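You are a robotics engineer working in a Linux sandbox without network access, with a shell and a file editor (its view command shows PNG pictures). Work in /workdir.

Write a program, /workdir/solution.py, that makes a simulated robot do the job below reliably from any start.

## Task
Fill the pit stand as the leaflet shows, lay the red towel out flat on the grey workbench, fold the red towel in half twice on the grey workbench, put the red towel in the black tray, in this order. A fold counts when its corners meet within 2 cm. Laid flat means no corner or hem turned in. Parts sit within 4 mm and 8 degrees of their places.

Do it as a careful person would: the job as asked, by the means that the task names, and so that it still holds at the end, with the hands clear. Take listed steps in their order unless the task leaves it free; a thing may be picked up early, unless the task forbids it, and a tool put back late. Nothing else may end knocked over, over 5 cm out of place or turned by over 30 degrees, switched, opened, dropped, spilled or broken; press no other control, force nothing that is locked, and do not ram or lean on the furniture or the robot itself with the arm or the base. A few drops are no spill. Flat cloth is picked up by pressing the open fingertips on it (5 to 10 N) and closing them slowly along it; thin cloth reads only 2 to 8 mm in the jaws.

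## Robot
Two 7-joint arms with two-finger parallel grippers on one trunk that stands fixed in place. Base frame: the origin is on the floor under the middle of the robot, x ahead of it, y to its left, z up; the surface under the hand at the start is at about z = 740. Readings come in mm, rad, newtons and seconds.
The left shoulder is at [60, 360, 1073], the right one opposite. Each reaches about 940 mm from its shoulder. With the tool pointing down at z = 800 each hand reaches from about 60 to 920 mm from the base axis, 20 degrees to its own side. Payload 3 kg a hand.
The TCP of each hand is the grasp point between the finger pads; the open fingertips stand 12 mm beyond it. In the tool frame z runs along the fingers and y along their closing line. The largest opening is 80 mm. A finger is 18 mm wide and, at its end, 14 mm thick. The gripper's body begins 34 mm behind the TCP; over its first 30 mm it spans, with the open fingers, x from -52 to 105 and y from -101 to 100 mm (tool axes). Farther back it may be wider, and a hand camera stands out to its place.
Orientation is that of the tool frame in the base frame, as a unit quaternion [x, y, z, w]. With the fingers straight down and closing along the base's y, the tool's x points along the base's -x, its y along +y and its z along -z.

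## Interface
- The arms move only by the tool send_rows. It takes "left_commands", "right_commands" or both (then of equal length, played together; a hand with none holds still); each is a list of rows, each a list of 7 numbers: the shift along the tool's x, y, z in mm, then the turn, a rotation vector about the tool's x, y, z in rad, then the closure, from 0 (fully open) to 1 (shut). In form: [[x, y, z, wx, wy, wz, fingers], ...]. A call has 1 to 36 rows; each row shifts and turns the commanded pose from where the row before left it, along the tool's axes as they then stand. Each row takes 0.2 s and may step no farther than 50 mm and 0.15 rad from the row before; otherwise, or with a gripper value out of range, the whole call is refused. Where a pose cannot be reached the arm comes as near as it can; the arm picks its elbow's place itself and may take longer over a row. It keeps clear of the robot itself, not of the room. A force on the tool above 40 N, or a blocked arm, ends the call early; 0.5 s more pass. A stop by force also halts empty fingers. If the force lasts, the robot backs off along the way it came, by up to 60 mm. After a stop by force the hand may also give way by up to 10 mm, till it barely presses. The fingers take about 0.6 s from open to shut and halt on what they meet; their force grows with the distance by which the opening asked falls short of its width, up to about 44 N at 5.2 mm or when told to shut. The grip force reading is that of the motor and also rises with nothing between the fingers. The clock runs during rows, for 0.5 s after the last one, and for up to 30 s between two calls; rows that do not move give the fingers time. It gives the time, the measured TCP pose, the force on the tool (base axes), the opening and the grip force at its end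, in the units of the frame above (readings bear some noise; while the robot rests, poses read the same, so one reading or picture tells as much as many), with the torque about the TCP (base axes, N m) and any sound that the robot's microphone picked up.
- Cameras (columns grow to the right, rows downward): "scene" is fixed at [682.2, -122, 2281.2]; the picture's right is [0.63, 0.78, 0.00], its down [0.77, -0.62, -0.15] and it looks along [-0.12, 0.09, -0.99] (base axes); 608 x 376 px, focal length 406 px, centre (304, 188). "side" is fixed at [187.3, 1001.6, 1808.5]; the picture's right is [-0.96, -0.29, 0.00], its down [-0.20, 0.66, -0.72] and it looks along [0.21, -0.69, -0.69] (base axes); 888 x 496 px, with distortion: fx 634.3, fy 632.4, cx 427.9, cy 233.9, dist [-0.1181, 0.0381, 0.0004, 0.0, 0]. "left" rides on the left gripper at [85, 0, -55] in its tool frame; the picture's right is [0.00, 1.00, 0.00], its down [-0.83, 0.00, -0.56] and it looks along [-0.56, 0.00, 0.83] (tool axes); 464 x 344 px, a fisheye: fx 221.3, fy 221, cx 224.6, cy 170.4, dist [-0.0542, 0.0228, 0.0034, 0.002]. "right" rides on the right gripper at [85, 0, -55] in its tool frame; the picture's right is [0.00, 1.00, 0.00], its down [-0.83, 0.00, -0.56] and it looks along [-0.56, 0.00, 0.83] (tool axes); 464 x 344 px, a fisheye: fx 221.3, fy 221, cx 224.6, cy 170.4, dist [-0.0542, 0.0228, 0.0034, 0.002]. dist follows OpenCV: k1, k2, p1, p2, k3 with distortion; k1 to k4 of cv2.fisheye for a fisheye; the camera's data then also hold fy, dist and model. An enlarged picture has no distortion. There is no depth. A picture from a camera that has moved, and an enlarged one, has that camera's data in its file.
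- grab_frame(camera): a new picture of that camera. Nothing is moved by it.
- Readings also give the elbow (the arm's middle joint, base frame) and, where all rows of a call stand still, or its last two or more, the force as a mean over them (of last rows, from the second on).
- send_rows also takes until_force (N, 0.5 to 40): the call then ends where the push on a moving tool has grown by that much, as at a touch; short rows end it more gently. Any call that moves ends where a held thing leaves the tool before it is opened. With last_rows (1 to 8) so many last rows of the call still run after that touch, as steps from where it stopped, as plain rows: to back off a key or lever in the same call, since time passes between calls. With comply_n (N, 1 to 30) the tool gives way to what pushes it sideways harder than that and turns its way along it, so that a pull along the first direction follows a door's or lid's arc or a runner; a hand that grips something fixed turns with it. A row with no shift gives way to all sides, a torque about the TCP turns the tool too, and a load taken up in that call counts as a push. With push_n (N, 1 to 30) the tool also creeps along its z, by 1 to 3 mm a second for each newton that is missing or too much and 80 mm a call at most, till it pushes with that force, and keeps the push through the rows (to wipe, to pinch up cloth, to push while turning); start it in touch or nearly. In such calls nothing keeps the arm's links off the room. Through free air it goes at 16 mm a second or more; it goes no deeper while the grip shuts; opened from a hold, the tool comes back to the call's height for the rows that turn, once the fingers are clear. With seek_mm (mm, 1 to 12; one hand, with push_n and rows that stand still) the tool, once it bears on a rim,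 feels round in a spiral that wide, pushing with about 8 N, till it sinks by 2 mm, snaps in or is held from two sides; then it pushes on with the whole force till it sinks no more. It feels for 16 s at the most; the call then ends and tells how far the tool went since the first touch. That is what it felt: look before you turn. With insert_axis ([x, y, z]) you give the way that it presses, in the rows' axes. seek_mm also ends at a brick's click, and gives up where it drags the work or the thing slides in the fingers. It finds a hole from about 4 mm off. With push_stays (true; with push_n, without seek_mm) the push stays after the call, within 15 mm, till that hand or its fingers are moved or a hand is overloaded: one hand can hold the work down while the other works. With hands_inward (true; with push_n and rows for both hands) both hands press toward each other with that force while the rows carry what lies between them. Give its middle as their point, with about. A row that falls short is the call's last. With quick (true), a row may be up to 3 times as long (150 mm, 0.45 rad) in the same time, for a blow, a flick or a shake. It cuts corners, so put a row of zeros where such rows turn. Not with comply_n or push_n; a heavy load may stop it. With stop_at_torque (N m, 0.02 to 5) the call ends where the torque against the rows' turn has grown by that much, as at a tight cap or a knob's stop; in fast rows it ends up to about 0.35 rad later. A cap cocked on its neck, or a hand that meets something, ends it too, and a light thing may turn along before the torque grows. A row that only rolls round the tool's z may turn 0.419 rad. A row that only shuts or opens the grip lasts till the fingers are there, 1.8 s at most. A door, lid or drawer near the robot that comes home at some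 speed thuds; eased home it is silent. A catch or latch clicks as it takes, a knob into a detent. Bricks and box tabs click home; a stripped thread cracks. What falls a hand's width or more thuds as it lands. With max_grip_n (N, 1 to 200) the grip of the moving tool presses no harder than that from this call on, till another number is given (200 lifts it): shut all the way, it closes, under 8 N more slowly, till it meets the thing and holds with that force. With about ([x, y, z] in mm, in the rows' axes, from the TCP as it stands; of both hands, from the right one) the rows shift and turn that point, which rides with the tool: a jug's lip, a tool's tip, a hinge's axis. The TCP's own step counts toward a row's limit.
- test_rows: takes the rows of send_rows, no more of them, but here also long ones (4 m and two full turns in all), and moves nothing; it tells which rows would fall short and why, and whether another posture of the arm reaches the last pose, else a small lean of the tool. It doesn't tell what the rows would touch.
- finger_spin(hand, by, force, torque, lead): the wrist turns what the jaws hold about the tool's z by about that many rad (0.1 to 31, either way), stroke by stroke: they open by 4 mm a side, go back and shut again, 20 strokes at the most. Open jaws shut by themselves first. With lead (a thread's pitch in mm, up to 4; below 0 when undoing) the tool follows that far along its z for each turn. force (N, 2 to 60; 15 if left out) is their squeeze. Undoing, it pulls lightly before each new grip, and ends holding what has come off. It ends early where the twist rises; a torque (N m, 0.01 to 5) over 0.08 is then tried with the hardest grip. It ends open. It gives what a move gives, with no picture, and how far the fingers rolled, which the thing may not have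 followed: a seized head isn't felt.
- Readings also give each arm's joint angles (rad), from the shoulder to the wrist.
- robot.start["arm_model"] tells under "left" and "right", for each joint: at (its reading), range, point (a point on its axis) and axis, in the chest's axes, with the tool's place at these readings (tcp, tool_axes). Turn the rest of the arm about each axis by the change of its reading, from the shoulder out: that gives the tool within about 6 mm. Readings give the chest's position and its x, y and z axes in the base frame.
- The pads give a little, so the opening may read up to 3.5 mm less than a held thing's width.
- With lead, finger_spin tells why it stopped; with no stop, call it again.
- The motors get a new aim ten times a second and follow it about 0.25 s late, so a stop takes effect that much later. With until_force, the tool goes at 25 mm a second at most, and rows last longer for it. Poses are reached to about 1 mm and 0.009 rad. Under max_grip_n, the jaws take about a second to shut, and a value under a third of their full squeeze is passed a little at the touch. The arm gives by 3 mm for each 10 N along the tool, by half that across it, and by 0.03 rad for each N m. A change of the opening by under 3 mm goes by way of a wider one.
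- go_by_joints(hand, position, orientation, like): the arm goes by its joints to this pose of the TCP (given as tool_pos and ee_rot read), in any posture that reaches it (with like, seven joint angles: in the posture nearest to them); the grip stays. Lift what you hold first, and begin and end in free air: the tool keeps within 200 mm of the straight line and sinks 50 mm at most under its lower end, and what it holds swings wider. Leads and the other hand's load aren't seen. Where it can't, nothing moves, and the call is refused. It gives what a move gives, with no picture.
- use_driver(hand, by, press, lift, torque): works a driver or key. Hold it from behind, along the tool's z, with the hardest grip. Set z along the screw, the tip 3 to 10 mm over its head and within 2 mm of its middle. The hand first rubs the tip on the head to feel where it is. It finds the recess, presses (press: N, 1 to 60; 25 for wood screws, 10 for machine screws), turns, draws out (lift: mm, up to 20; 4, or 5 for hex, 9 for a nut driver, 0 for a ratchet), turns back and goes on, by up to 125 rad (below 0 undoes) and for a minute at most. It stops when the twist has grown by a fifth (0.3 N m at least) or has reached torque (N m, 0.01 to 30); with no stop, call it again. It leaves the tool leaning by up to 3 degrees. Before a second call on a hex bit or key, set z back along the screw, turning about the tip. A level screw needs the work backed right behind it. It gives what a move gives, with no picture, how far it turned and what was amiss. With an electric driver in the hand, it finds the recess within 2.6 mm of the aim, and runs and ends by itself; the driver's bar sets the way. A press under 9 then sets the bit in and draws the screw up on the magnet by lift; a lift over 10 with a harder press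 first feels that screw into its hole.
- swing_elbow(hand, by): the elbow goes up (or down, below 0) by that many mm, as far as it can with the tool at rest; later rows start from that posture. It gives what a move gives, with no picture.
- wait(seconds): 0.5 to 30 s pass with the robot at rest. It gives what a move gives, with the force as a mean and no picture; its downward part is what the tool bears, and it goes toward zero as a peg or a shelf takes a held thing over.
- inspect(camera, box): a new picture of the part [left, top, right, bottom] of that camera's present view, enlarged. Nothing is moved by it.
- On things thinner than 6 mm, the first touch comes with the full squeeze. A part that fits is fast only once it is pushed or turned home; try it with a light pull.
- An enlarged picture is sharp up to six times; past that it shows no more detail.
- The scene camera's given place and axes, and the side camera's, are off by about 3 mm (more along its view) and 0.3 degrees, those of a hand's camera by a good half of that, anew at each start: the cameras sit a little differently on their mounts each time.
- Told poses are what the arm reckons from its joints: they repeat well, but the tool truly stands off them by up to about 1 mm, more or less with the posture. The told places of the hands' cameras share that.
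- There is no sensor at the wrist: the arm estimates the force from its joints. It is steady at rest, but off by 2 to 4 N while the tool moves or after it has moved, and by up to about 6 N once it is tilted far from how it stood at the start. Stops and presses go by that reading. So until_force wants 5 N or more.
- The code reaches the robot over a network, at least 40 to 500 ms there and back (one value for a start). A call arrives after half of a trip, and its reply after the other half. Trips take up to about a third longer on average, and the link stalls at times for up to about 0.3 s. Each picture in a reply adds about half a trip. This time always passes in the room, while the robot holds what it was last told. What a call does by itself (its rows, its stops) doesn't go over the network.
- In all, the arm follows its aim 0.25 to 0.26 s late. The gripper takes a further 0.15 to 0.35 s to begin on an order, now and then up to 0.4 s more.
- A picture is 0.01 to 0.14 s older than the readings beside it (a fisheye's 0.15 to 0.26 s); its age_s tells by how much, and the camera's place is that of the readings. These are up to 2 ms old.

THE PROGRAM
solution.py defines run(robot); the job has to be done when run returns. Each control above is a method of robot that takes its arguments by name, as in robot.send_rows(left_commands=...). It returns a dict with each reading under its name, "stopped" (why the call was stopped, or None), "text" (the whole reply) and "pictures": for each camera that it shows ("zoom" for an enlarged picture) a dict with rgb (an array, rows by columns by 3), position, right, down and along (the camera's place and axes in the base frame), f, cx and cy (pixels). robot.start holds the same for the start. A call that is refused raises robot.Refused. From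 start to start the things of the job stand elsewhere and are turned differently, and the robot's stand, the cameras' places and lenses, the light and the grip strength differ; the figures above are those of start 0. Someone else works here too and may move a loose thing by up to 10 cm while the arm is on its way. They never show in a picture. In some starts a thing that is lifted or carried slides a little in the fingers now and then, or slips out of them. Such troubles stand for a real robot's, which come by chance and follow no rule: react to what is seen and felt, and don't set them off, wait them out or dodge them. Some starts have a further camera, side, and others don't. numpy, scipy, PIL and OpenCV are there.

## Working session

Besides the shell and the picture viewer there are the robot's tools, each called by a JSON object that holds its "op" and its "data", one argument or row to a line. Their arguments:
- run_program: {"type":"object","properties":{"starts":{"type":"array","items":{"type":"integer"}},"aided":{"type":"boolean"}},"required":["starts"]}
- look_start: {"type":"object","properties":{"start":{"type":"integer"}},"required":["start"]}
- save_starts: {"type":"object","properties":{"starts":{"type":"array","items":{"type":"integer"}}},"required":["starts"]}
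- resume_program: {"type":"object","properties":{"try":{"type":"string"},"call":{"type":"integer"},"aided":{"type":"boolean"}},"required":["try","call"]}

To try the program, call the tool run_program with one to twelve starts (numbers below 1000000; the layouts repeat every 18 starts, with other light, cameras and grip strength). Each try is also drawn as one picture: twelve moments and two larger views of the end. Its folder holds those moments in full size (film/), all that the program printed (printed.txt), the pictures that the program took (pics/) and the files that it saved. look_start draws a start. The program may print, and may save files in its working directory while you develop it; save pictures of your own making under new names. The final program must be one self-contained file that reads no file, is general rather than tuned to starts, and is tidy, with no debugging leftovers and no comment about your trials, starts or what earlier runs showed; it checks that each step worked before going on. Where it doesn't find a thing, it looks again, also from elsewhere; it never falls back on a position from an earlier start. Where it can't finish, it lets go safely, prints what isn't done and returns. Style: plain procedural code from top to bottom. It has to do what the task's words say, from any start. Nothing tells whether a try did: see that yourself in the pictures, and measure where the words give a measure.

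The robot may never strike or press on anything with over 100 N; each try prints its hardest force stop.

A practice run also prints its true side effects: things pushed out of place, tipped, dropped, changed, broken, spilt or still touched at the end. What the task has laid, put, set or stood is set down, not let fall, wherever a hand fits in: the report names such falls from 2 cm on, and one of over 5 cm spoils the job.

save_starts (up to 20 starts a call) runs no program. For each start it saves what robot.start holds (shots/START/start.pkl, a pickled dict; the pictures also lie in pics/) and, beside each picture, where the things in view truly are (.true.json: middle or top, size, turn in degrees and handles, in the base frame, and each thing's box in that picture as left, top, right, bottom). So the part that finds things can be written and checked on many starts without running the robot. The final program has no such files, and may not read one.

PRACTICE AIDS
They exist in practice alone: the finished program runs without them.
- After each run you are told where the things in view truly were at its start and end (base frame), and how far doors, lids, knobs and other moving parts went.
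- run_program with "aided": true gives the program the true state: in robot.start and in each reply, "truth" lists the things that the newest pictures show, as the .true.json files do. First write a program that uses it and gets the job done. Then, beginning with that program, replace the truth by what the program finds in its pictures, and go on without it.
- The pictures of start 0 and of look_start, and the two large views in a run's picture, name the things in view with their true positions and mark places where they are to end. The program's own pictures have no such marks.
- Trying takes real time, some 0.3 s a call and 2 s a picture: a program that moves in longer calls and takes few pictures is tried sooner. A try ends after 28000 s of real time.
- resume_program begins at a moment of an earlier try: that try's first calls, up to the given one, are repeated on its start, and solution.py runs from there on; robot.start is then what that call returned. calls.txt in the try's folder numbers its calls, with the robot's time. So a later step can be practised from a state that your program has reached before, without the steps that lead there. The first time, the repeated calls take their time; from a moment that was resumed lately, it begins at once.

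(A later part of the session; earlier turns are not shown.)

```bash
cd /workdir && cat src/a_core.py
```

```text
"""Fill the pit stand, lay the red towel flat, fold it twice and put it in the tray.

Lengths are in mm. A pose is a 4 x 4 matrix in the base frame. Angles are in degrees,
except for joint angles and rotation vectors.
"""
import itertools

import cv2
import numpy as np
from scipy import ndimage
from scipy.optimize import least_squares
from scipy.spatial.transform import Rotation

HANDS = ('left', 'right')
OTHER = {'left': 'right', 'right': 'left'}
SIDE = {'left': 1.0, 'right': -1.0}
BENCH_Z = 740.0
HOVER_Z = BENCH_Z + 210.0
UP = np.array([0.0, 0.0, 1.0])
FULL_OPENING = 80.0

# What the program has learned so far in this run.
S = {}


class Trouble(Exception):
    """A step did not work."""


# ---------------------------------------------------------------- poses

def unit(v):
    v = np.asarray(v, float)
    return v / (np.linalg.norm(v, axis=-1, keepdims=True) + 1e-12)


def length(v):
    return np.linalg.norm(v, axis=-1)


def heading(v):
    return float(np.degrees(np.arctan2(v[1], v[0])))


def way(angle):
    """The level unit vector with this heading."""
    return np.array([np.cos(np.radians(angle)), np.sin(np.radians(angle)), 0.0])


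def wrap(angle, period=360.0):
    return (angle + period / 2) % period - period / 2


def at_height(p, z):
    return np.array([p[0], p[1], z], float)


def shift(x, y=None, z=None):
    pose = np.eye(4)
    pose[:3, 3] = x if y is None else (x, y, z)
    return pose


def turn(axis, angle):
    pose = np.eye(4)
    pose[:3, :3] = Rotation.from_rotvec(unit(axis) * np.radians(angle)).as_matrix()
    return pose


def nudge(six):
    """The pose given by a shift and a rotation vector."""
    pose = shift(six[:3])
    pose[:3, :3] = Rotation.from_rotvec(six[3:]).as_matrix()
    return pose


def frame(origin, y_axis, z_axis):
    z = unit(z_axis)
    x = unit(np.cross(y_axis, z))
    pose = shift(origin)
    pose[:3, :3] = np.column_stack([x, np.cross(z, x), z])
    return pose


def inverse(pose):
    return np.linalg.inv(pose)


def place_of(pose):
    return pose[..., :3, 3].copy()


def carry(pose, points):
    return np.asarray(points, float) @ pose[:3, :3].T + pose[:3, 3]


def raised(pose, by):
    return shift(0, 0, by) @ pose


def raised_to(pose, z):
    return raised(pose, z - pose[2, 3])


def angle_between(a, b):
    return float(np.degrees(Rotation.from_matrix(a[:3, :3].T @ b[:3, :3]).magnitude()))


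def pointing_down(place, camera_heading, lean=0.0):
    """A tool pose with its camera on the given side; a positive lean lowers the camera."""
    return frame(place, way(camera_heading - 90), -UP) @ turn([0, 1, 0], -lean)


def blend(a, b, parts):
    """Poses on the straight way from a to b."""
    parts = np.asarray(parts, float)[:, None]
    spin = Rotation.from_matrix(a[:3, :3].T @ b[:3, :3]).as_rotvec()
    poses = np.tile(np.eye(4), (len(parts), 1, 1))
    poses[:, :3, :3] = a[:3, :3] @ Rotation.from_rotvec(parts * spin).as_matrix()
    poses[:, :3, 3] = a[:3, 3] + parts * (b[:3, 3] - a[:3, 3])
    return poses


def block(pose, size, corner=0.0):
    """A piece of an obstacle: a box that stands on the pose's origin, with rounded upright edges."""
    return pose @ shift(0, 0, size[2] / 2), np.asarray(size, float) / 2, corner


def box_corners(centre, size):
    return np.asarray(centre, float) + np.array(list(itertools.product((-.5, .5), repeat=3))) * size


# ---------------------------------------------------------------- the arms' kinematics

# Balls that cover the right arm when it stands straight up: link, place from the shoulder, radius.
ARM_BALLS = np.array([
    (0, 0, 0, -270, 85), (1, 0, 0, -170, 64), (1, 0, -25, -90, 62), (1, 0, -70, 0, 62),
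    (2, 0, 70, 0, 62), (2, 0, 0, 0, 62), (2, 0, 35, 80, 62), (2, 0, 0, 160, 62),
    (3, 0, 0, 230, 60), (3, 82, 60, 316, 55), (4, 82, 0, 316, 55), (4, 82, -60, 316, 55),
    (4, 30, -25, 375, 56), (5, 0, 0, 455, 60), (5, 0, 40, 520, 50), (5, 0, 75, 575, 40),
    (5, 0, 88, 635, 42), (5, 0, 82, 700, 52), (5, 0, 35, 700, 52), (6, 0, -5, 700, 52),
    (6, -45, 0, 700, 52), (6, -88, 0, 660, 50), (6, -88, 0, 715, 50), (7, -88, 0, 770, 48)], float)
# Balls that cover the hand and its camera, and one finger at zero opening: place from the TCP, radius.
HAND_BALLS = np.array(
    [(-58, 0, -122, 32), (-28, 0, -60, 24), (86, 0, -58, 22), (55, 0, -78, 15)]
    + [(0, y, -55, 23) for y in (-82, -55, -28, 0, 28, 55, 82)]
    + [(0, y, -78, 28) for y in (-75, -38, 0, 38, 75)], float)
FINGER_BALLS = np.array([(0, 15, -28, 12), (0, 11, -12, 11), (0, 6, 4, 9)], float)
FIRST_HAND_BALL = len(ARM_BALLS)
FIRST_FINGER_BALL = FIRST_HAND_BALL + len(HAND_BALLS)
LOAD_BALLS = 3
RADII = np.concatenate([ARM_BALLS[:, 4], HAND_BALLS[:, 3], FINGER_BALLS[:, 3], FINGER_BALLS[:, 3],
                        [15.0] * LOAD_BALLS])
JOINT_MARGIN = 0.06
STRETCHED_ELBOW = 0.62
HAND_TO_HAND_GAP = 6.0


def link_motions(points, axes, angles):
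    """How each link is moved when the joints turn by the angles (postures x 7)."""
    motions = [np.tile(np.eye(4), (len(angles), 1, 1))]
    for point, axis, angle in zip(points, axes, angles.T):
        skew = np.cross(np.eye(3), axis)
        step = motions[0].copy()
        step[:, :3, :3] += (np.sin(angle)[:, None, None] * skew
                            + (1 - np.cos(angle))[:, None, None] * (skew @ skew))
        step[:, :3, 3] = point - step[:, :3, :3] @ point
        motions.append(motions[-1] @ step)
    return np.stack(motions, 1)


def read_arm(start, hand):
    """The arm's joints and tool as they stand with all joint angles at zero."""
    told = start['arm_model'][hand]
    chest = np.array(start['chest position'])
    points, axes = chest + told['point'], unit(told['axis'])
    tool = shift(chest + told['tcp'])
    tool[:3, :3] = Rotation.from_matrix(np.array(told['tool_axes']).T).as_matrix()
    back = link_motions(points, axes, -np.array([told['at']]))[0]
    limits = np.array(told['range']) + [JOINT_MARGIN, -JOINT_MARGIN]
    limits[3, 0] = STRETCHED_ELBOW
    return {'points': np.array([carry(m, p) for m, p in zip(back, points)]),
            'axes': np.array([m[:3, :3] @ a for m, a in zip(back, axes)]),
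            'tool': back[7] @ tool, 'low': limits[:, 0], 'high': limits[:, 1]}


def shoulder(hand):
    return S['arms'][hand]['points'][0]


def tool_poses(hand, joints):
    arm = S['arms'][hand]
    return link_motions(arm['points'], arm['axes'], joints)[:, 7] @ arm['tool']


def solve_joints(hand, joints, goals, rounds, keep_first=False):
    """Moves each posture to its goal by the least joint motion, as the controller does."""
    arm = S['arms'][hand]
    for done in range(rounds + 1):
        motions = link_motions(arm['points'], arm['axes'], joints)
        tool = motions[:, 7] @ arm['tool']
        spin = Rotation.from_matrix(goals[:, :3, :3] @ tool[:, :3, :3].transpose(0, 2, 1)).as_rotvec()
        miss = np.hstack([(goals[:, :3, 3] - tool[:, :3, 3]) / 300, spin])
        if done == rounds:
            return joints, length(miss) < 0.006
        axes = np.einsum('njab,jb->nja', motions[:, :7, :3, :3], arm['axes'])
        points = np.einsum('njab,jb->nja', motions[:, :7, :3, :3], arm['points']) + motions[:, :7, :3, 3]
        effect = np.concatenate([np.cross(axes, tool[:, None, :3, 3] - points) / 300, axes], 2)
        if keep_first:
            effect[:, 0] = 0
        gram = effect.transpose(0, 2, 1) @ effect + 1e-4 * np.eye(6)
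        step = (effect @ np.linalg.solve(gram, miss[..., None]))[..., 0]
        joints = joints + step / np.maximum(1, np.abs(step).max(1, keepdims=True) / 0.5)


def ball_places(hand, joints, opening):
    """Where the balls of the arm, the hand and what it holds are (postures x balls x 3)."""
    arm = S['arms'][hand]
    finger = FINGER_BALLS[:, :3] + [0, opening / 2, 0]
    on_tool = np.vstack([HAND_BALLS[:, :3], finger, finger * [1, -1, 1], S['load'][hand]])
    at_zero = np.vstack([arm['points'][0] + ARM_BALLS[:, 1:4] * [1, -SIDE[hand], 1], carry(arm['tool'], on_tool)])
    links = np.concatenate([ARM_BALLS[:, 0].astype(int), [7] * len(on_tool)])
    motions = link_motions(arm['points'], arm['axes'], joints)[:, links]
    return np.einsum('nkab,kb->nka', motions[..., :3, :3], at_zero) + motions[..., :3, 3]


def set_load(hand, ends=((0, 0, -50), (0, 0, -50))):
    """Tells the planner from where to where, in the tool frame, the held thing reaches."""
    S['load'][hand] = np.linspace(ends[0], ends[1], LOAD_BALLS)


def distance_to(obstacle, points):
    """How far the points are from the named obstacle; below 0 inside it."""
    distances = []
    for pose, half, corner in S['obstacles'][obstacle]:
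        beyond = np.abs((points - pose[:3, 3]) @ pose[:3, :3]) - half + (corner, corner, 0)
        aside = length(np.maximum(beyond[..., :2], 0)) + np.minimum(beyond[..., :2].max(-1), 0) - corner
        beyond = np.stack([aside, beyond[..., 2]], -1)
        distances.append(length(np.maximum(beyond, 0)) + np.minimum(beyond.max(-1), 0))
    return np.min(distances, 0)


def ball_gap(a, radii_a, b, radii_b):
    squares = (a * a).sum(-1)[..., :, None] + (b * b).sum(-1)[..., None, :] - 2 * a @ np.swapaxes(b, -1, -2)
    return (np.sqrt(np.maximum(squares, 0)) - radii_a[:, None] - radii_b).min((-1, -2))


def room_gap(balls, ignore=()):
    """The least gap from the arm to the bench, the known obstacles and its own base."""
    spare = (RADII + np.where(np.arange(len(RADII)) < FIRST_HAND_BALL, 10, 0))[:balls.shape[1]]
    gap = (balls[:, 4:FIRST_FINGER_BALL, 2] - spare[4:FIRST_FINGER_BALL]).min(1) - BENCH_Z
    for name in S['obstacles']:
        if name not in ignore:
            gap = np.minimum(gap, (distance_to(name, balls[:, 7:]) - spare[7:]).min(1))
    return np.minimum(gap, ball_gap(balls[:, :7], RADII[:7], balls[:, 16:], spare[16:]) - 20)


def arms_gap(balls, other_balls):
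    """The least gap between the two arms, fingers and loads apart."""
    n = FIRST_FINGER_BALL
    spare = RADII[:n] + np.where(np.arange(n) < FIRST_HAND_BALL, 5, 0)
    return ball_gap(balls[..., :n, :], spare, other_balls[..., :n, :], spare) - HAND_TO_HAND_GAP


def balls_now(hand):
    return ball_places(hand, joints_of(hand)[None], width_of(hand))


def gap_cost(gap):
    return 30.0 / (np.clip(gap, 0, 40) + 4.0)


def ways_to_do(hand, options, opening, ignore=(), other_arm=None):
    """The postures in which the arm gets through an option's poses, the best first.

    An option is a dict with 'poses' (equally many in each) and 'cost'. The other arm is given by its balls.
    After troubles, chance has a say, so that a way that has failed is not tried again and again.
    """
    arm = S['arms'][hand]
    swings = np.array([0, .4, -.4, .8, -.8, 1.2, -1.2, 1.6, -1.6])
    paths = np.array([np.concatenate([o['poses'][:1]] + [blend(a, b, (1 / 3, 2 / 3, 1)) for a, b
                                                          in zip(o['poses'], o['poses'][1:])]) for o in options])
    which = np.repeat(np.arange(len(options)), len(swings))
    swing = np.tile(swings, len(options))
    first = paths[which, 0]
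    wrist = first[:, :3, 3] - 207 * first[:, :3, 2] - shoulder(hand)
    bearing = np.arctan2(wrist[:, 1], wrist[:, 0])
    joints = np.tile([0, 0.3, 0, 2.1, 0, 0.9, 0], (len(which), 1))
    joints[:, 0] = -SIDE[hand] * (bearing + swing)
    joints[:, 2] = SIDE[hand] * swing
    roll = tool_poses(hand, joints)[:, :3, :3].transpose(0, 2, 1) @ first[:, :3, :3]
    joints[:, 6] = -SIDE[hand] * np.arctan2(roll[:, 1, 0] - roll[:, 0, 1], roll[:, 0, 0] + roll[:, 1, 1])
    joints, _ = solve_joints(hand, joints, first, 12, keep_first=True)
    middle = (arm['low'] + arm['high']) / 2
    joints = middle + wrap(joints - middle, 2 * np.pi)
    track, least = joints[:, None][:, :0], np.full(len(which), np.inf)
    for k in range(paths.shape[1]):
        joints, good = solve_joints(hand, joints, paths[which, k], 3)
        balls = ball_places(hand, joints, opening)
        least = np.minimum(least, room_gap(balls[:, :-LOAD_BALLS], ignore))
        if other_arm is not None:
            least = np.minimum(least, arms_gap(balls, other_arm))
        good &= (least > 0) & (joints > arm['low']).all(1) & (joints < arm['high']).all(1)
        track = np.concatenate([track, joints[:, None]], 1)
        joints, track, least, which, swing = (a[good] for a in (joints, track, least, which, swing))
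        if not len(which):
            return []
    slack = np.minimum(track - arm['low'], arm['high'] - track).min((1, 2))
    cost = (np.array([options[i]['cost'] for i in which]) + gap_cost(least) + np.abs(swing)
            + 0.2 / (np.minimum(slack, 0.5) + 0.06) + 0.15 * np.abs(track[:, 0] - joints_of(hand)).max(1)
            + 1.5 * S['troubles'] * S['chance'].random(len(options))[which])
    return [dict(options[which[i]], cost=cost[i], joints=track[i]) for i in np.argsort(cost)]


def best_pair(options, opening, ignore=()):
    """The best way for both arms to get through their poses together, or None."""
    ways = {h: ways_to_do(h, options[h], opening, ignore)[:60] for h in HANDS}
    if not all(ways.values()):
        return None
    balls = {h: np.array([ball_places(h, w['joints'], opening) for w in ways[h]], np.float32) for h in HANDS}
    right_costs = np.array([w['cost'] for w in ways['right']])
    best = None
    for left, left_balls in zip(ways['left'], balls['left']):
        if best and left['cost'] + right_costs[0] + gap_cost(np.inf) >= best['cost']:
            break
        gap = arms_gap(balls['right'], left_balls).min(1)
        cost = np.where(gap > 0, left['cost'] + right_costs + gap_cost(gap), np.inf)
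        if cost.min() < (best['cost'] if best else np.inf):
            best = {'cost': cost.min(), 'left': left, 'right': ways['right'][cost.argmin()]}
    return best


# ---------------------------------------------------------------- moving

def pose_of(hand):
    pose = shift(S['now'][hand + '_tool_pos'])
    pose[:3, :3] = Rotation.from_quat(S['now'][hand + '_ee_rot']).as_matrix()
    return pose


def joints_of(hand):
    return np.array(S['now'][hand + '_joint angles'])


def width_of(hand):
    return S['now'][hand + '_width']


def force_on(hand):
    return np.array(S['now'][hand + '_ft_force'])


def call(control, **arguments):
    """Uses one of the robot's controls and keeps its readings."""
    try:
        reply = getattr(S['robot'], control)(**arguments)
    except S['robot'].Refused as refusal:
        raise Trouble(f'{control} was refused: {refusal}')
    S['now'].update(reply)
    return reply


def move(steps, pace=40.0, may_stop=False, **manner):
    """Takes one hand or both through their steps; tells why it was stopped, or None.

    A step is a pose to go to in a straight line, or an opening to take for one row.
    The pace is in mm a row.
    """
    rows = {h: [] for h in steps}
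    last = {h: pose_of(h) for h in steps}
    for goals in zip(*steps.values()):
        count = 1
        for hand, goal in zip(steps, goals):
            if np.ndim(goal):
                count = max(count, int(np.ceil(max(length(place_of(goal - last[hand])) / pace,
                                                   angle_between(last[hand], goal) / 8.0))))
        for hand, goal in zip(steps, goals):
            if not np.ndim(goal):
                S['opening'][hand], goal = float(np.clip(goal, 0, FULL_OPENING)), last[hand]
            for pose in blend(last[hand], goal, np.arange(1, count + 1) / count):
                change = inverse(last[hand]) @ pose
                rows[hand].append([*change[:3, 3].tolist(), *Rotation.from_matrix(change[:3, :3]).as_rotvec().tolist(),
                                   1 - S['opening'][hand] / FULL_OPENING])
                last[hand] = pose
    for begin in range(0, max(map(len, rows.values())), 36):
        stopped = call('send_rows', **{h + '_commands': r[begin:begin + 36] for h, r in rows.items()},
                       **manner)['stopped']
        if stopped and not may_stop:
            raise Trouble(stopped)
        if stopped:
            return stopped
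    return None


def joint_way_gap(hand, a, b):
    balls = ball_places(hand, np.linspace(a, b, 25)[2:-2], width_of(hand))
    lowest = (balls[:, FIRST_HAND_BALL:, 2] - RADII[FIRST_HAND_BALL:]).min(1)
    sag = lowest.min() - min(lowest[0] - 20, lowest[-1] - 20, BENCH_Z + 100)
    return min(room_gap(balls).min(), arms_gap(balls, balls_now(OTHER[hand])).min(), sag)


def go_by_joints(hand, goal):
    begin = joints_of(hand)
    poses = tool_poses(hand, np.linspace(begin, goal, 3))
    bulge = place_of(poses[1] - (poses[0] + poses[2]) / 2)
    legs = 1 if length(bulge) < 120 else 3
    for joints in np.linspace(begin, goal, legs + 1)[1:]:
        pose = tool_poses(hand, joints[None])[0]
        stopped = call('go_by_joints', hand=hand, position=pose[:3, 3].tolist(), like=joints.tolist(),
                       orientation=Rotation.from_matrix(pose[:3, :3]).as_quat().tolist())['stopped']
        if stopped:
            raise Trouble(stopped)


def sidestep(hand, joints):
    """The posture itself or, if it is close to the other arm, one with the tool drawn away from that arm."""
    def gap(postures):
        return arms_gap(ball_places(hand, postures, width_of(hand)), balls_now(OTHER[hand]))

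    arm, pose = S['arms'][hand], tool_poses(hand, joints[None])[0]
    if gap(joints[None]) > 70:
        return joints
    goals = np.array([shift(140 * way(angle) + up * UP) @ pose for angle in range(0, 360, 30) for up in (0, 70)])
    postures, good = solve_joints(hand, np.tile(joints, (len(goals), 1)), goals, 6)
    postures = postures[good & (postures > arm['low']).all(1) & (postures < arm['high']).all(1)]
    return max(postures, key=lambda p: min(joint_way_gap(hand, joints, p), 15) + gap(p[None]) / 12, default=joints)


def travel(hand, goal):
    """Brings the arm into a posture by a clear way."""
    stations = [joints_of(hand), goal]
    if joint_way_gap(hand, *stations) < 12:
        first, last = (sidestep(hand, joints) for joints in stations)
        detours = [(first + last) / 2 + [SIDE[hand] * aside, -back, 0, -back * straighten, 0, 0, 0]
                   for back in (0, .2, .4, .7) for aside in (0, -.3, .3, -.6) for straighten in (0, .7, -.7)]
        detours = np.clip(detours, S['arms'][hand]['low'], S['arms'][hand]['high'])
        gaps = [min(joint_way_gap(hand, first, d), joint_way_gap(hand, d, last), 15) for d in detours]
        if max(gaps) < min(joint_way_gap(hand, first, first) - 2, 0):
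            raise Trouble(f'the {hand} arm has no clear way')
        stations[1:1] = [first, detours[np.argmax(gaps)] if np.argmax(gaps) else first, last]
    for before, joints in zip(stations, stations[1:]):
        if np.abs(joints - before).max() > 0.01:
            go_by_joints(hand, joints)


def rise(hand, z=HOVER_Z):
    """Lifts the hand straight up, as near to the height as the arm can go."""
    pose, joints = pose_of(hand), joints_of(hand)[None]
    arm, top = S['arms'][hand], pose[2, 3]
    for height in np.linspace(top, z, 9)[1:]:
        joints, good = solve_joints(hand, joints, raised_to(pose, height)[None], 3)
        if not good[0] or (joints < arm['low'] - 0.04).any() or (joints > arm['high'] + 0.04).any():
            break
        top = height
    if top > pose[2, 3] + 5:
        move({hand: [raised_to(pose, top)]})


def go_to_one_of(hand, options, opening=None, ignore=()):
    """Brings the hand to the first pose of the best option and returns that option."""
    ways = ways_to_do(hand, options, width_of(hand) if opening is None else opening, ignore, balls_now(OTHER[hand]))
    if not ways:
        raise Trouble(f'the {hand} hand cannot reach {place_of(options[0]["poses"][-1]).round()}')
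    travel(hand, ways[0]['joints'][0])
    return ways[0]


def parking(hand, off_the_bench=False):
    right_side = (70, 345, -90) if off_the_bench else (330, 20, -40)
    offset = (130, 330, -60) if hand == 'left' else right_side
    return {'poses': [pointing_down(shoulder(hand) + offset, heading(offset) + 180)], 'cost': 0}


def park(hand, off_the_bench=False):
    """Takes the arm out of the way of the other arm, or out of the view of the whole bench."""
    option = parking(hand, off_the_bench)
    if length(place_of(pose_of(hand) - option['poses'][0])) > 20:
        rise(hand)
        go_to_one_of(hand, [option])


def prepare(robot):
    S.clear()
    S.update(robot=robot, now=dict(robot.start), obstacles={}, load={}, parked={},
             troubles=0, chance=np.random.default_rng(0),
             arms={h: read_arm(robot.start, h) for h in HANDS},
             opening={h: min(robot.start[h + '_width'], FULL_OPENING) for h in HANDS})
    for hand in HANDS:
        set_load(hand)
        joints = ways_to_do(hand, [parking(hand)], FULL_OPENING)[0]['joints']
        S['parked'][hand] = ball_places(hand, joints, FULL_OPENING)
```

```bash
cd /workdir && cat src/b_cam.py src/d_scene.py
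```

```text
# ---------------------------------------------------------------- cameras

def camera_pose(picture):
    return frame(picture['position'], picture['down'], picture['along'])


def read_cameras():
    pictures = S['robot'].start['pictures']
    S['cameras'] = {name: dict(p, pose=camera_pose(p)) for name, p in pictures.items()}
    S['fixed'] = [name for name in ('scene', 'side') if name in pictures]
    S['mount'] = {h: inverse(pose_of(h)) @ S['cameras'][h]['pose'] for h in HANDS}
    S['drift'] = {name: np.zeros(3) for name in pictures}


def project(view, points):
    local = (np.asarray(points, float) - view['pose'][:3, 3]) @ view['pose'][:3, :3]
    if view.get('model') == 'fisheye':
        off_axis = length(local[..., :2]) + 1e-9
        angle = np.arctan2(off_axis, local[..., 2])
        scale = angle * np.polyval([*view['dist'][::-1], 1], angle ** 2) / off_axis
    else:
        scale = 1 / np.maximum(local[..., 2], 1.0)
        if view.get('model') == 'radial':
            scale = scale * np.polyval([*view['dist'][1::-1], 1], (length(local[..., :2]) * scale) ** 2)
    return local[..., :2] * scale[..., None] * (view['f'], view.get('fy', view['f'])) + (view['cx'], view['cy']) - 0.5


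def rays(view, pixels):
    flat = (np.asarray(pixels, float) + 0.5 - (view['cx'], view['cy'])) / view['f']
    return unit(flat @ view['pose'][:3, :2].T + view['pose'][:3, 2])


def on_level(view, pixels, z):
    """Where the pixels of an enlarged picture lie on the level plane at height z."""
    ray, eye = rays(view, pixels), place_of(view['pose'])
    return eye + ray * (z - eye[2]) / np.minimum(ray[..., 2:], -1e-3)


def present_view(camera):
    told = pose_of(camera) @ S['mount'][camera] if camera in HANDS else S['cameras'][camera]['pose']
    return dict(S['cameras'][camera], pose=told @ shift(S['drift'][camera]))


def box_about(camera, points):
    """The box of the camera's present view that holds the points."""
    whole = present_view(camera)
    pixels, size = project(whole, points), np.array(whole['rgb'].shape[1::-1])
    low = np.clip(pixels.min(0), 0, size - 24)
    return low, np.clip(pixels.max(0), low + 24, size)


def enlarge(camera, low, high):
    view = call('inspect', camera=camera, box=[int(v) for v in (*low, *high)])['pictures']['zoom']
    return dict(view, camera=camera, pose=camera_pose(view) @ shift(S['drift'][camera]))


def look(camera, points):
    """An enlarged picture that shows the points."""
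    return enlarge(camera, *box_about(camera, points))


def chart(camera, low, high, zoom=3.0):
    """Enlarged pictures, joined into a view straight down, 1 mm a pixel on the bench."""
    eye = place_of(present_view(camera)['pose'])
    view = {'camera': camera, 'pose': frame(eye, [-1, 0, 0], -UP), 'f': eye[2] - BENCH_Z,
            'cx': high[1] - eye[1], 'cy': high[0] - eye[0]}
    pixels = np.dstack(np.meshgrid(np.arange(high[1] - low[1]), np.arange(high[0] - low[0])))
    bench = on_level(view, pixels, BENCH_Z)
    view['rgb'] = np.zeros(bench.shape, np.uint8)
    first, last = box_about(camera, bench[::20, ::20].reshape(-1, 3))
    tile = np.array(S['cameras'][camera]['rgb'].shape[1::-1]) / zoom
    counts = np.ceil((last - first) / tile / 0.93).astype(int)
    for corner in itertools.product(*map(np.linspace, first, np.maximum(last - tile, 0), counts)):
        part = enlarge(camera, corner, np.minimum(corner + tile, tile * zoom))
        source = project(part, bench)
        shown = in_picture(part, source) & (carry(inverse(part['pose']), bench)[..., 2] > 50)
        view['rgb'][shown] = sample(part['rgb'], source)[shown]
    return view


def in_picture(view, pixels, border=2):
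    return ((pixels >= border) & (pixels <= np.array(view['rgb'].shape[1::-1]) - 1 - border)).all(-1)


def sample(image, pixels):
    """The image's values at pixels of any shape, between the pixel centres too."""
    grid = np.asarray(pixels, np.float32).reshape(len(pixels), -1, 2)
    values = cv2.remap(image, grid, None, cv2.INTER_LINEAR, borderMode=cv2.BORDER_REPLICATE)
    return values.reshape(np.shape(pixels)[:-1] + image.shape[2:])


# ---------------------------------------------------------------- what is where

# The parts in the order of the leaflet's steps, each with its hole as the leaflet shows it from above.
LEAFLET = [('red', 'tube', -77.7, 26.6), ('yellow', 'tube', -35.8, 26.6), ('green', 'tube', 6.1, 26.6),
           ('black', 'battery', 46, 26.6), ('black', 'battery', 83.9, 26.6),
           ('purple', 'driver', -85.8, -27.1), ('orange', 'driver', -42.9, -27.1), ('teal', 'driver', 0, -27.1),
           ('pink', 'driver', 42.9, -27.1), ('silver', 'driver', 85.8, -27.1)]
HOLE_DEPTH = 17.0
BENCH_SIZE = np.array([820.0, 1230.0])
TRAY_SIZE = np.array([220.0, 210.0])
WHOLE_BENCH = (220, -720), (1120, 740)
LARGE_THINGS = {'stand': 'blue', 'board': 'wood', 'tray': 'black', 'leaflet': 'blue'}
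# The boxes that the arms keep clear of. Those of the bench are the walls beside and behind it.
BULK = {'tube': [(np.eye(4), (25, 25, 53), 12.5), (np.eye(4), (15, 15, 67), 7.5), (np.eye(4), (5, 5, 78), 2.5)],
        'battery': [(np.eye(4), (18, 33, 58))], 'driver': [(np.eye(4), (19, 19, 92), 9.5)],
        'stand': [(np.eye(4), (210, 104, STAND_HEIGHT))], 'board': [(shift(0, 0, -40), (240, 180, 1))],
        'tray': [(np.eye(4), (220, 210, 1)), (shift(108, 0, 0), (4, 210, 30)), (shift(-108, 0, 0), (4, 210, 30)),
                 (shift(0, 103, 0), (220, 4, 30)), (shift(0, -103, 0), (220, 4, 30))],
        'leaflet': [(turn([1, 0, 0], LEAFLET_SLOPE - 90) @ shift(0, 45, 0), (445, 110, 320)),
                    (shift(0, 110, 0), (440, 200, 20))],
        'bench': [(shift(0, -720, -700), (3000, 220, 3000)), (shift(515, 0, -700), (220, 3000, 3000))]}
ON_BACK, ON_SIDE = turn([1, 0, 0], 90), turn([0, 1, 0], 90)
RESTS = {'tube': [(np.eye(4), [0]), (raised(ON_BACK, 12.5), range(0, 360, 10))],
         'battery': [(np.eye(4), range(0, 180, 10)), (raised(ON_BACK, 16.5), range(0, 360, 10)),
                     (raised(ON_SIDE, 9), range(0, 360, 10))],
         'driver': [(raised(ON_BACK, 8.25), range(0, 360, 6))],
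         'stand': [(np.eye(4), range(0, 360, 4))], 'board': [(np.eye(4), range(0, 180, 4))],
         'tray': [(np.eye(4), range(0, 180, 4))], 'leaflet': [(np.eye(4), range(-150, -28, 4))],
         'bench': [(np.eye(4), np.arange(-6, 6, 0.25))]}
SURE_SCORE = {'tube': 0.57, 'battery': 0.62, 'driver': 0.64}
ON_THE_LEVEL = np.array([10, 10, 0, 0, 0, .3])


def list_parts():
    S['poses'], S['held'], S['seen by'] = {}, {}, {}
    S['parts'] = [{'name': f'{colour} {kind} for hole {number}', 'colour': colour, 'kind': kind, 'seated': False,
                   'let go': False, 'not at': [], 'hole': shift(x, y, STAND_HEIGHT)}
                  for number, (colour, kind, x, y) in enumerate(LEAFLET, 1)]


def seat_of(part, stand=None):
    """The pose of the part when it sits in its hole."""
    return raised((S['poses']['stand'] if stand is None else stand) @ part['hole'], -HOLE_DEPTH)


def stand_shape():
    return SHAPES['stand'] + [('mark', carry(p['hole'], RIMS[p['kind']])) for p in S['parts'] if not p['seated']]


def centre_of(part):
    return carry(S['poses'][part['name']], middle_of(SHAPES[part['kind']]))


def solid_of(kind, pose):
    return carry(pose, np.vstack([corners for _, corners in SHAPES[kind]]))


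def apart(kind, a, b):
    """How far any point of the thing moves from one pose to the other."""
    return length(solid_of(kind, a) - solid_of(kind, b)).max()


def note(name, kind, pose):
    """Keeps where a thing is, also as an obstacle."""
    S['poses'][name] = pose
    S['obstacles'][name] = [block(pose @ foot, *form) for foot, *form in BULK[kind]]
    for part in S['parts']:
        if kind == 'stand' and part['seated']:
            note(part['name'], part['kind'], seat_of(part))


def note_heap(name, view, pixels, height):
    """Keeps a heap of cloth as an obstacle, made of the largest circles that fit into its patch of a chart."""
    mask = np.zeros(view['rgb'].shape[:2], np.uint8)
    mask[tuple(pixels.T[::-1])] = 1
    depth = ndimage.distance_transform_edt(ndimage.binary_fill_holes(ndimage.binary_closing(mask, iterations=8)))
    S['obstacles'][name] = []
    while depth.max() > 8 and len(S['obstacles'][name]) < 12:
        _, radius, _, pixel = cv2.minMaxLoc(depth)
        size = 2 * radius, 2 * radius, min(height, radius + 12)
        S['obstacles'][name].append(block(shift(on_level(view, pixel, BENCH_Z)), size, radius))
        cv2.circle(depth, pixel, int(radius * 0.9), 0, -1)


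def forget(name):
    S['poses'].pop(name, None)
    S['obstacles'].pop(name, None)


def level_distance(name, places):
    """How far the places are from the ground that a thing stands on."""
    heights = {pose[2, 3] for pose, _, _ in S['obstacles'][name]}
    return np.min([distance_to(name, places * (1, 1, 0) + z * UP) for z in heights], 0)


def bench_margin(places):
    """How far inside the bench's edge the places are."""
    return (BENCH_SIZE / 2 - np.abs(carry(inverse(S['poses']['bench']), places)[..., :2])).min(-1)


def free_room(places, ignore=()):
    """How far the places on the bench are from its edge and from all that is on it."""
    return np.min([bench_margin(places)] + [level_distance(n, places) for n in S['obstacles'] if n not in ignore], 0)


def floor_at(place):
    """The height of what a loose part rests on at this place."""
    for name, height in (('stand', STAND_HEIGHT), ('board', BOARD_HEIGHT), ('tray', 4.0)):
        if name in S['obstacles'] and level_distance(name, place) < 5:
            return BENCH_Z + height
    return BENCH_Z


def middle_place(view):
    return on_level(view, np.array(view['rgb'].shape[1::-1]) / 2, BENCH_Z + 20)


def blank(view, points):
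    """Rules out what lies within the points' outline in a view with feature maps."""
    if carry(inverse(view['pose']), points)[:, 2].min() > 20:
        hull = cv2.convexHull(np.round(project(view, points)).astype(np.int32))
        cv2.fillConvexPoly(view['maps'], hull, (0, 0, 0, 0))


def likely_places(view, blur, height, count, background=1.0):
    """The places where a patch, some four times the blur across, stands out most by the colour sought."""
    own = view['maps'][..., 0].copy()
    relief = cv2.GaussianBlur(own, (0, 0), blur) - background * cv2.GaussianBlur(own, (0, 0), 2.5 * blur)
    peaks = np.argwhere((relief == ndimage.maximum_filter(relief, 6 * blur)) & (relief > 0.04))
    peaks = peaks[np.argsort(-relief[tuple(peaks.T)])[:count]]
    return list(on_level(view, peaks[:, ::-1], BENCH_Z + height))


def find_bench(view):
    maps = features(view, 'pale', middle_place(view), 3.0)
    score, pose = search(maps, SHAPES['bench'], RESTS['bench'], middle_place(view), 160)
    return pose if score > 0.15 else None


def find_large(view, kind):
    """The pose of the stand, the board, the tray or the leaflet in the view, or None."""
    shape = stand_shape() if kind == 'stand' else SHAPES[kind]
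    maps = features(view, LARGE_THINGS[kind], middle_place(view), 3.0)
    if kind == 'leaflet' and 'stand' in S['poses']:
        blank(maps, solid_of('stand', S['poses']['stand']))
    found = [search(maps, shape, RESTS[kind], place, 200 if kind == 'leaflet' else 90)
             for place in likely_places(maps, 12, middle_of(shape)[2], 2, 0.5)]
    score, pose = max(found, key=lambda entry: entry[0], default=(0, None))
    return refine(view, shape, pose, ON_THE_LEVEL, 4.0)[0] if score > 0.48 else None


def find_part(view, part, near=None, reach=25.0, lenience=0.0):
    """The pose of a loose part near a place, or anywhere on a chart; None if it is not seen."""
    shape, maps = SHAPES[part['kind']], features(view, part['colour'], middle_place(view), 1.1)
    before_leaflet = -6 if part['kind'] == 'driver' else 45
    blank(maps, solid_of('leaflet', S['poses']['leaflet'] @ shift(on_leaflet((0, before_leaflet))[0])))
    for twin in S['parts']:
        if twin is not part and twin['colour'] == part['colour'] and twin['name'] in S['poses']:
            blank(maps, solid_of(twin['kind'], S['poses'][twin['name']]))
    places = [(near, reach)]
    if near is None:
        pixels = np.dstack(np.meshgrid(*map(np.arange, maps['maps'].shape[1::-1])))
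        maps['maps'] *= (bench_margin(on_level(maps, pixels, BENCH_Z + 30)) > -25)[..., None]
        for pose in part['not at']:
            blank(maps, solid_of(part['kind'], pose))
        places = [(place, reach) for place in likely_places(maps, 7, 25, 8)]
        if part['colour'] == 'silver':
            places = [(middle_place(view), 600), (place_of(S['poses'].get('board', S['poses']['bench'])), 130)]
    found = [search(maps, shape, RESTS[part['kind']], *place, floor_at) for place in places]
    score, pose = max(found, key=lambda entry: entry[0], default=(0, None))
    S['score'] = score
    if score < SURE_SCORE[part['kind']] - lenience:
        return None
    return refine(view, shape, pose, ON_THE_LEVEL)[0]


def charts(zoom=3.0, area=WHOLE_BENCH):
    """Charts of the bench, one after the other: from the fixed cameras, then from the hands held over it."""
    for camera in S['fixed']:
        yield chart(camera, *area, zoom)
    for hand, aside in (('left', -180), ('left', 40), ('right', 150)):
        try:
            park(OTHER[hand])
            rise(hand)
            lookout = pointing_down(shoulder(hand) + (440, aside, 70), 0, -30)
            go_to_one_of(hand, [{'poses': [lookout @ turn(UP, spin)], 'cost': abs(spin) / 30} for spin in (-60, -30, 30, 60)])
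        except Trouble:
            continue
        yield chart(hand, *area, 2.0)


def survey():
    """Finds all that is not known: the large things and the loose parts."""
    for hand in HANDS:
        calibrate(hand)
        park(hand, off_the_bench=True)
        calibrate(hand)
    for view in charts():
        for kind in ['bench', *LARGE_THINGS]:
            if kind not in S['poses']:
                pose = find_bench(view) if kind == 'bench' else find_large(view, kind)
                if pose is not None:
                    note(kind, kind, pose)
                    S['seen by'][kind] = view['camera']
        heaps = patches(coloured(balanced(view), 'orange') > 0.3)
        if 'shirt' not in S['obstacles'] and heaps and len(heaps[0]) > 6000:
            note_heap('shirt', view, heaps[0], 70)
            S['seen by']['shirt'] = view['camera']
        heaps = patches(coloured(balanced(view), 'red') > 0.3)
        if 'towel' not in S['obstacles'] and heaps and len(heaps[0]) > 6000:
            note_heap('towel', view, heaps[0], 60)
            S['seen by']['towel'] = view['camera']
        if 'bench' not in S['poses'] or 'leaflet' not in S['poses']:
            continue
        for part in S['parts']:
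            pose = None if part['name'] in S['poses'] else find_part(view, part)
            if pose is not None:
                note(part['name'], part['kind'], pose)
                S['seen by'][part['name']] = view['camera']
        if all(name in S['poses'] for name in [*LARGE_THINGS, *(p['name'] for p in S['parts'])]):
            return


def calibrate(hand):
    """Finds how far the hand's camera sits off its told place, by where it sees the open fingers' pads."""
    if S['drift'][hand].any() or width_of(hand) < FULL_OPENING - 1:
        return
    tool = pose_of(hand)
    view = look(hand, carry(tool, box_corners((0, 0, 4), (24, 118, 30))))
    starts = [shift(deeper * unit(place_of(tool - view['pose']))) @ tool for deeper in range(-12, 13, 3)]
    fits = [refine(view, SHAPES['pads'], start, np.array([8, 8, 8, 0, 0, 0]), 1.5)
            for start in best_matches(view, SHAPES['pads'], 'black', starts, 0.6)]
    pose, share = max(fits, key=lambda fit: fit[1])
    log('calibrate', hand, share, place_of(pose - tool) @ view['pose'][:3, :3])
    if share > 0.6:
        S['drift'][hand] = place_of(tool - pose) @ view['pose'][:3, :3]


def correct_drift(camera, drift):
    """Shifts a fixed camera, and all that it has found, by what it was seen to be off."""
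    if camera in HANDS or length(drift) > 25:
        return
    S['drift'][camera] = S['drift'][camera] + drift @ S['cameras'][camera]['pose'][:3, :3]
    for name in S['obstacles']:
        if S['seen by'].get(name) == camera:
            S['obstacles'][name] = [(shift(drift) @ pose, *form) for pose, *form in S['obstacles'][name]]
            if name in S['poses']:
                S['poses'][name] = shift(drift) @ S['poses'][name]
```

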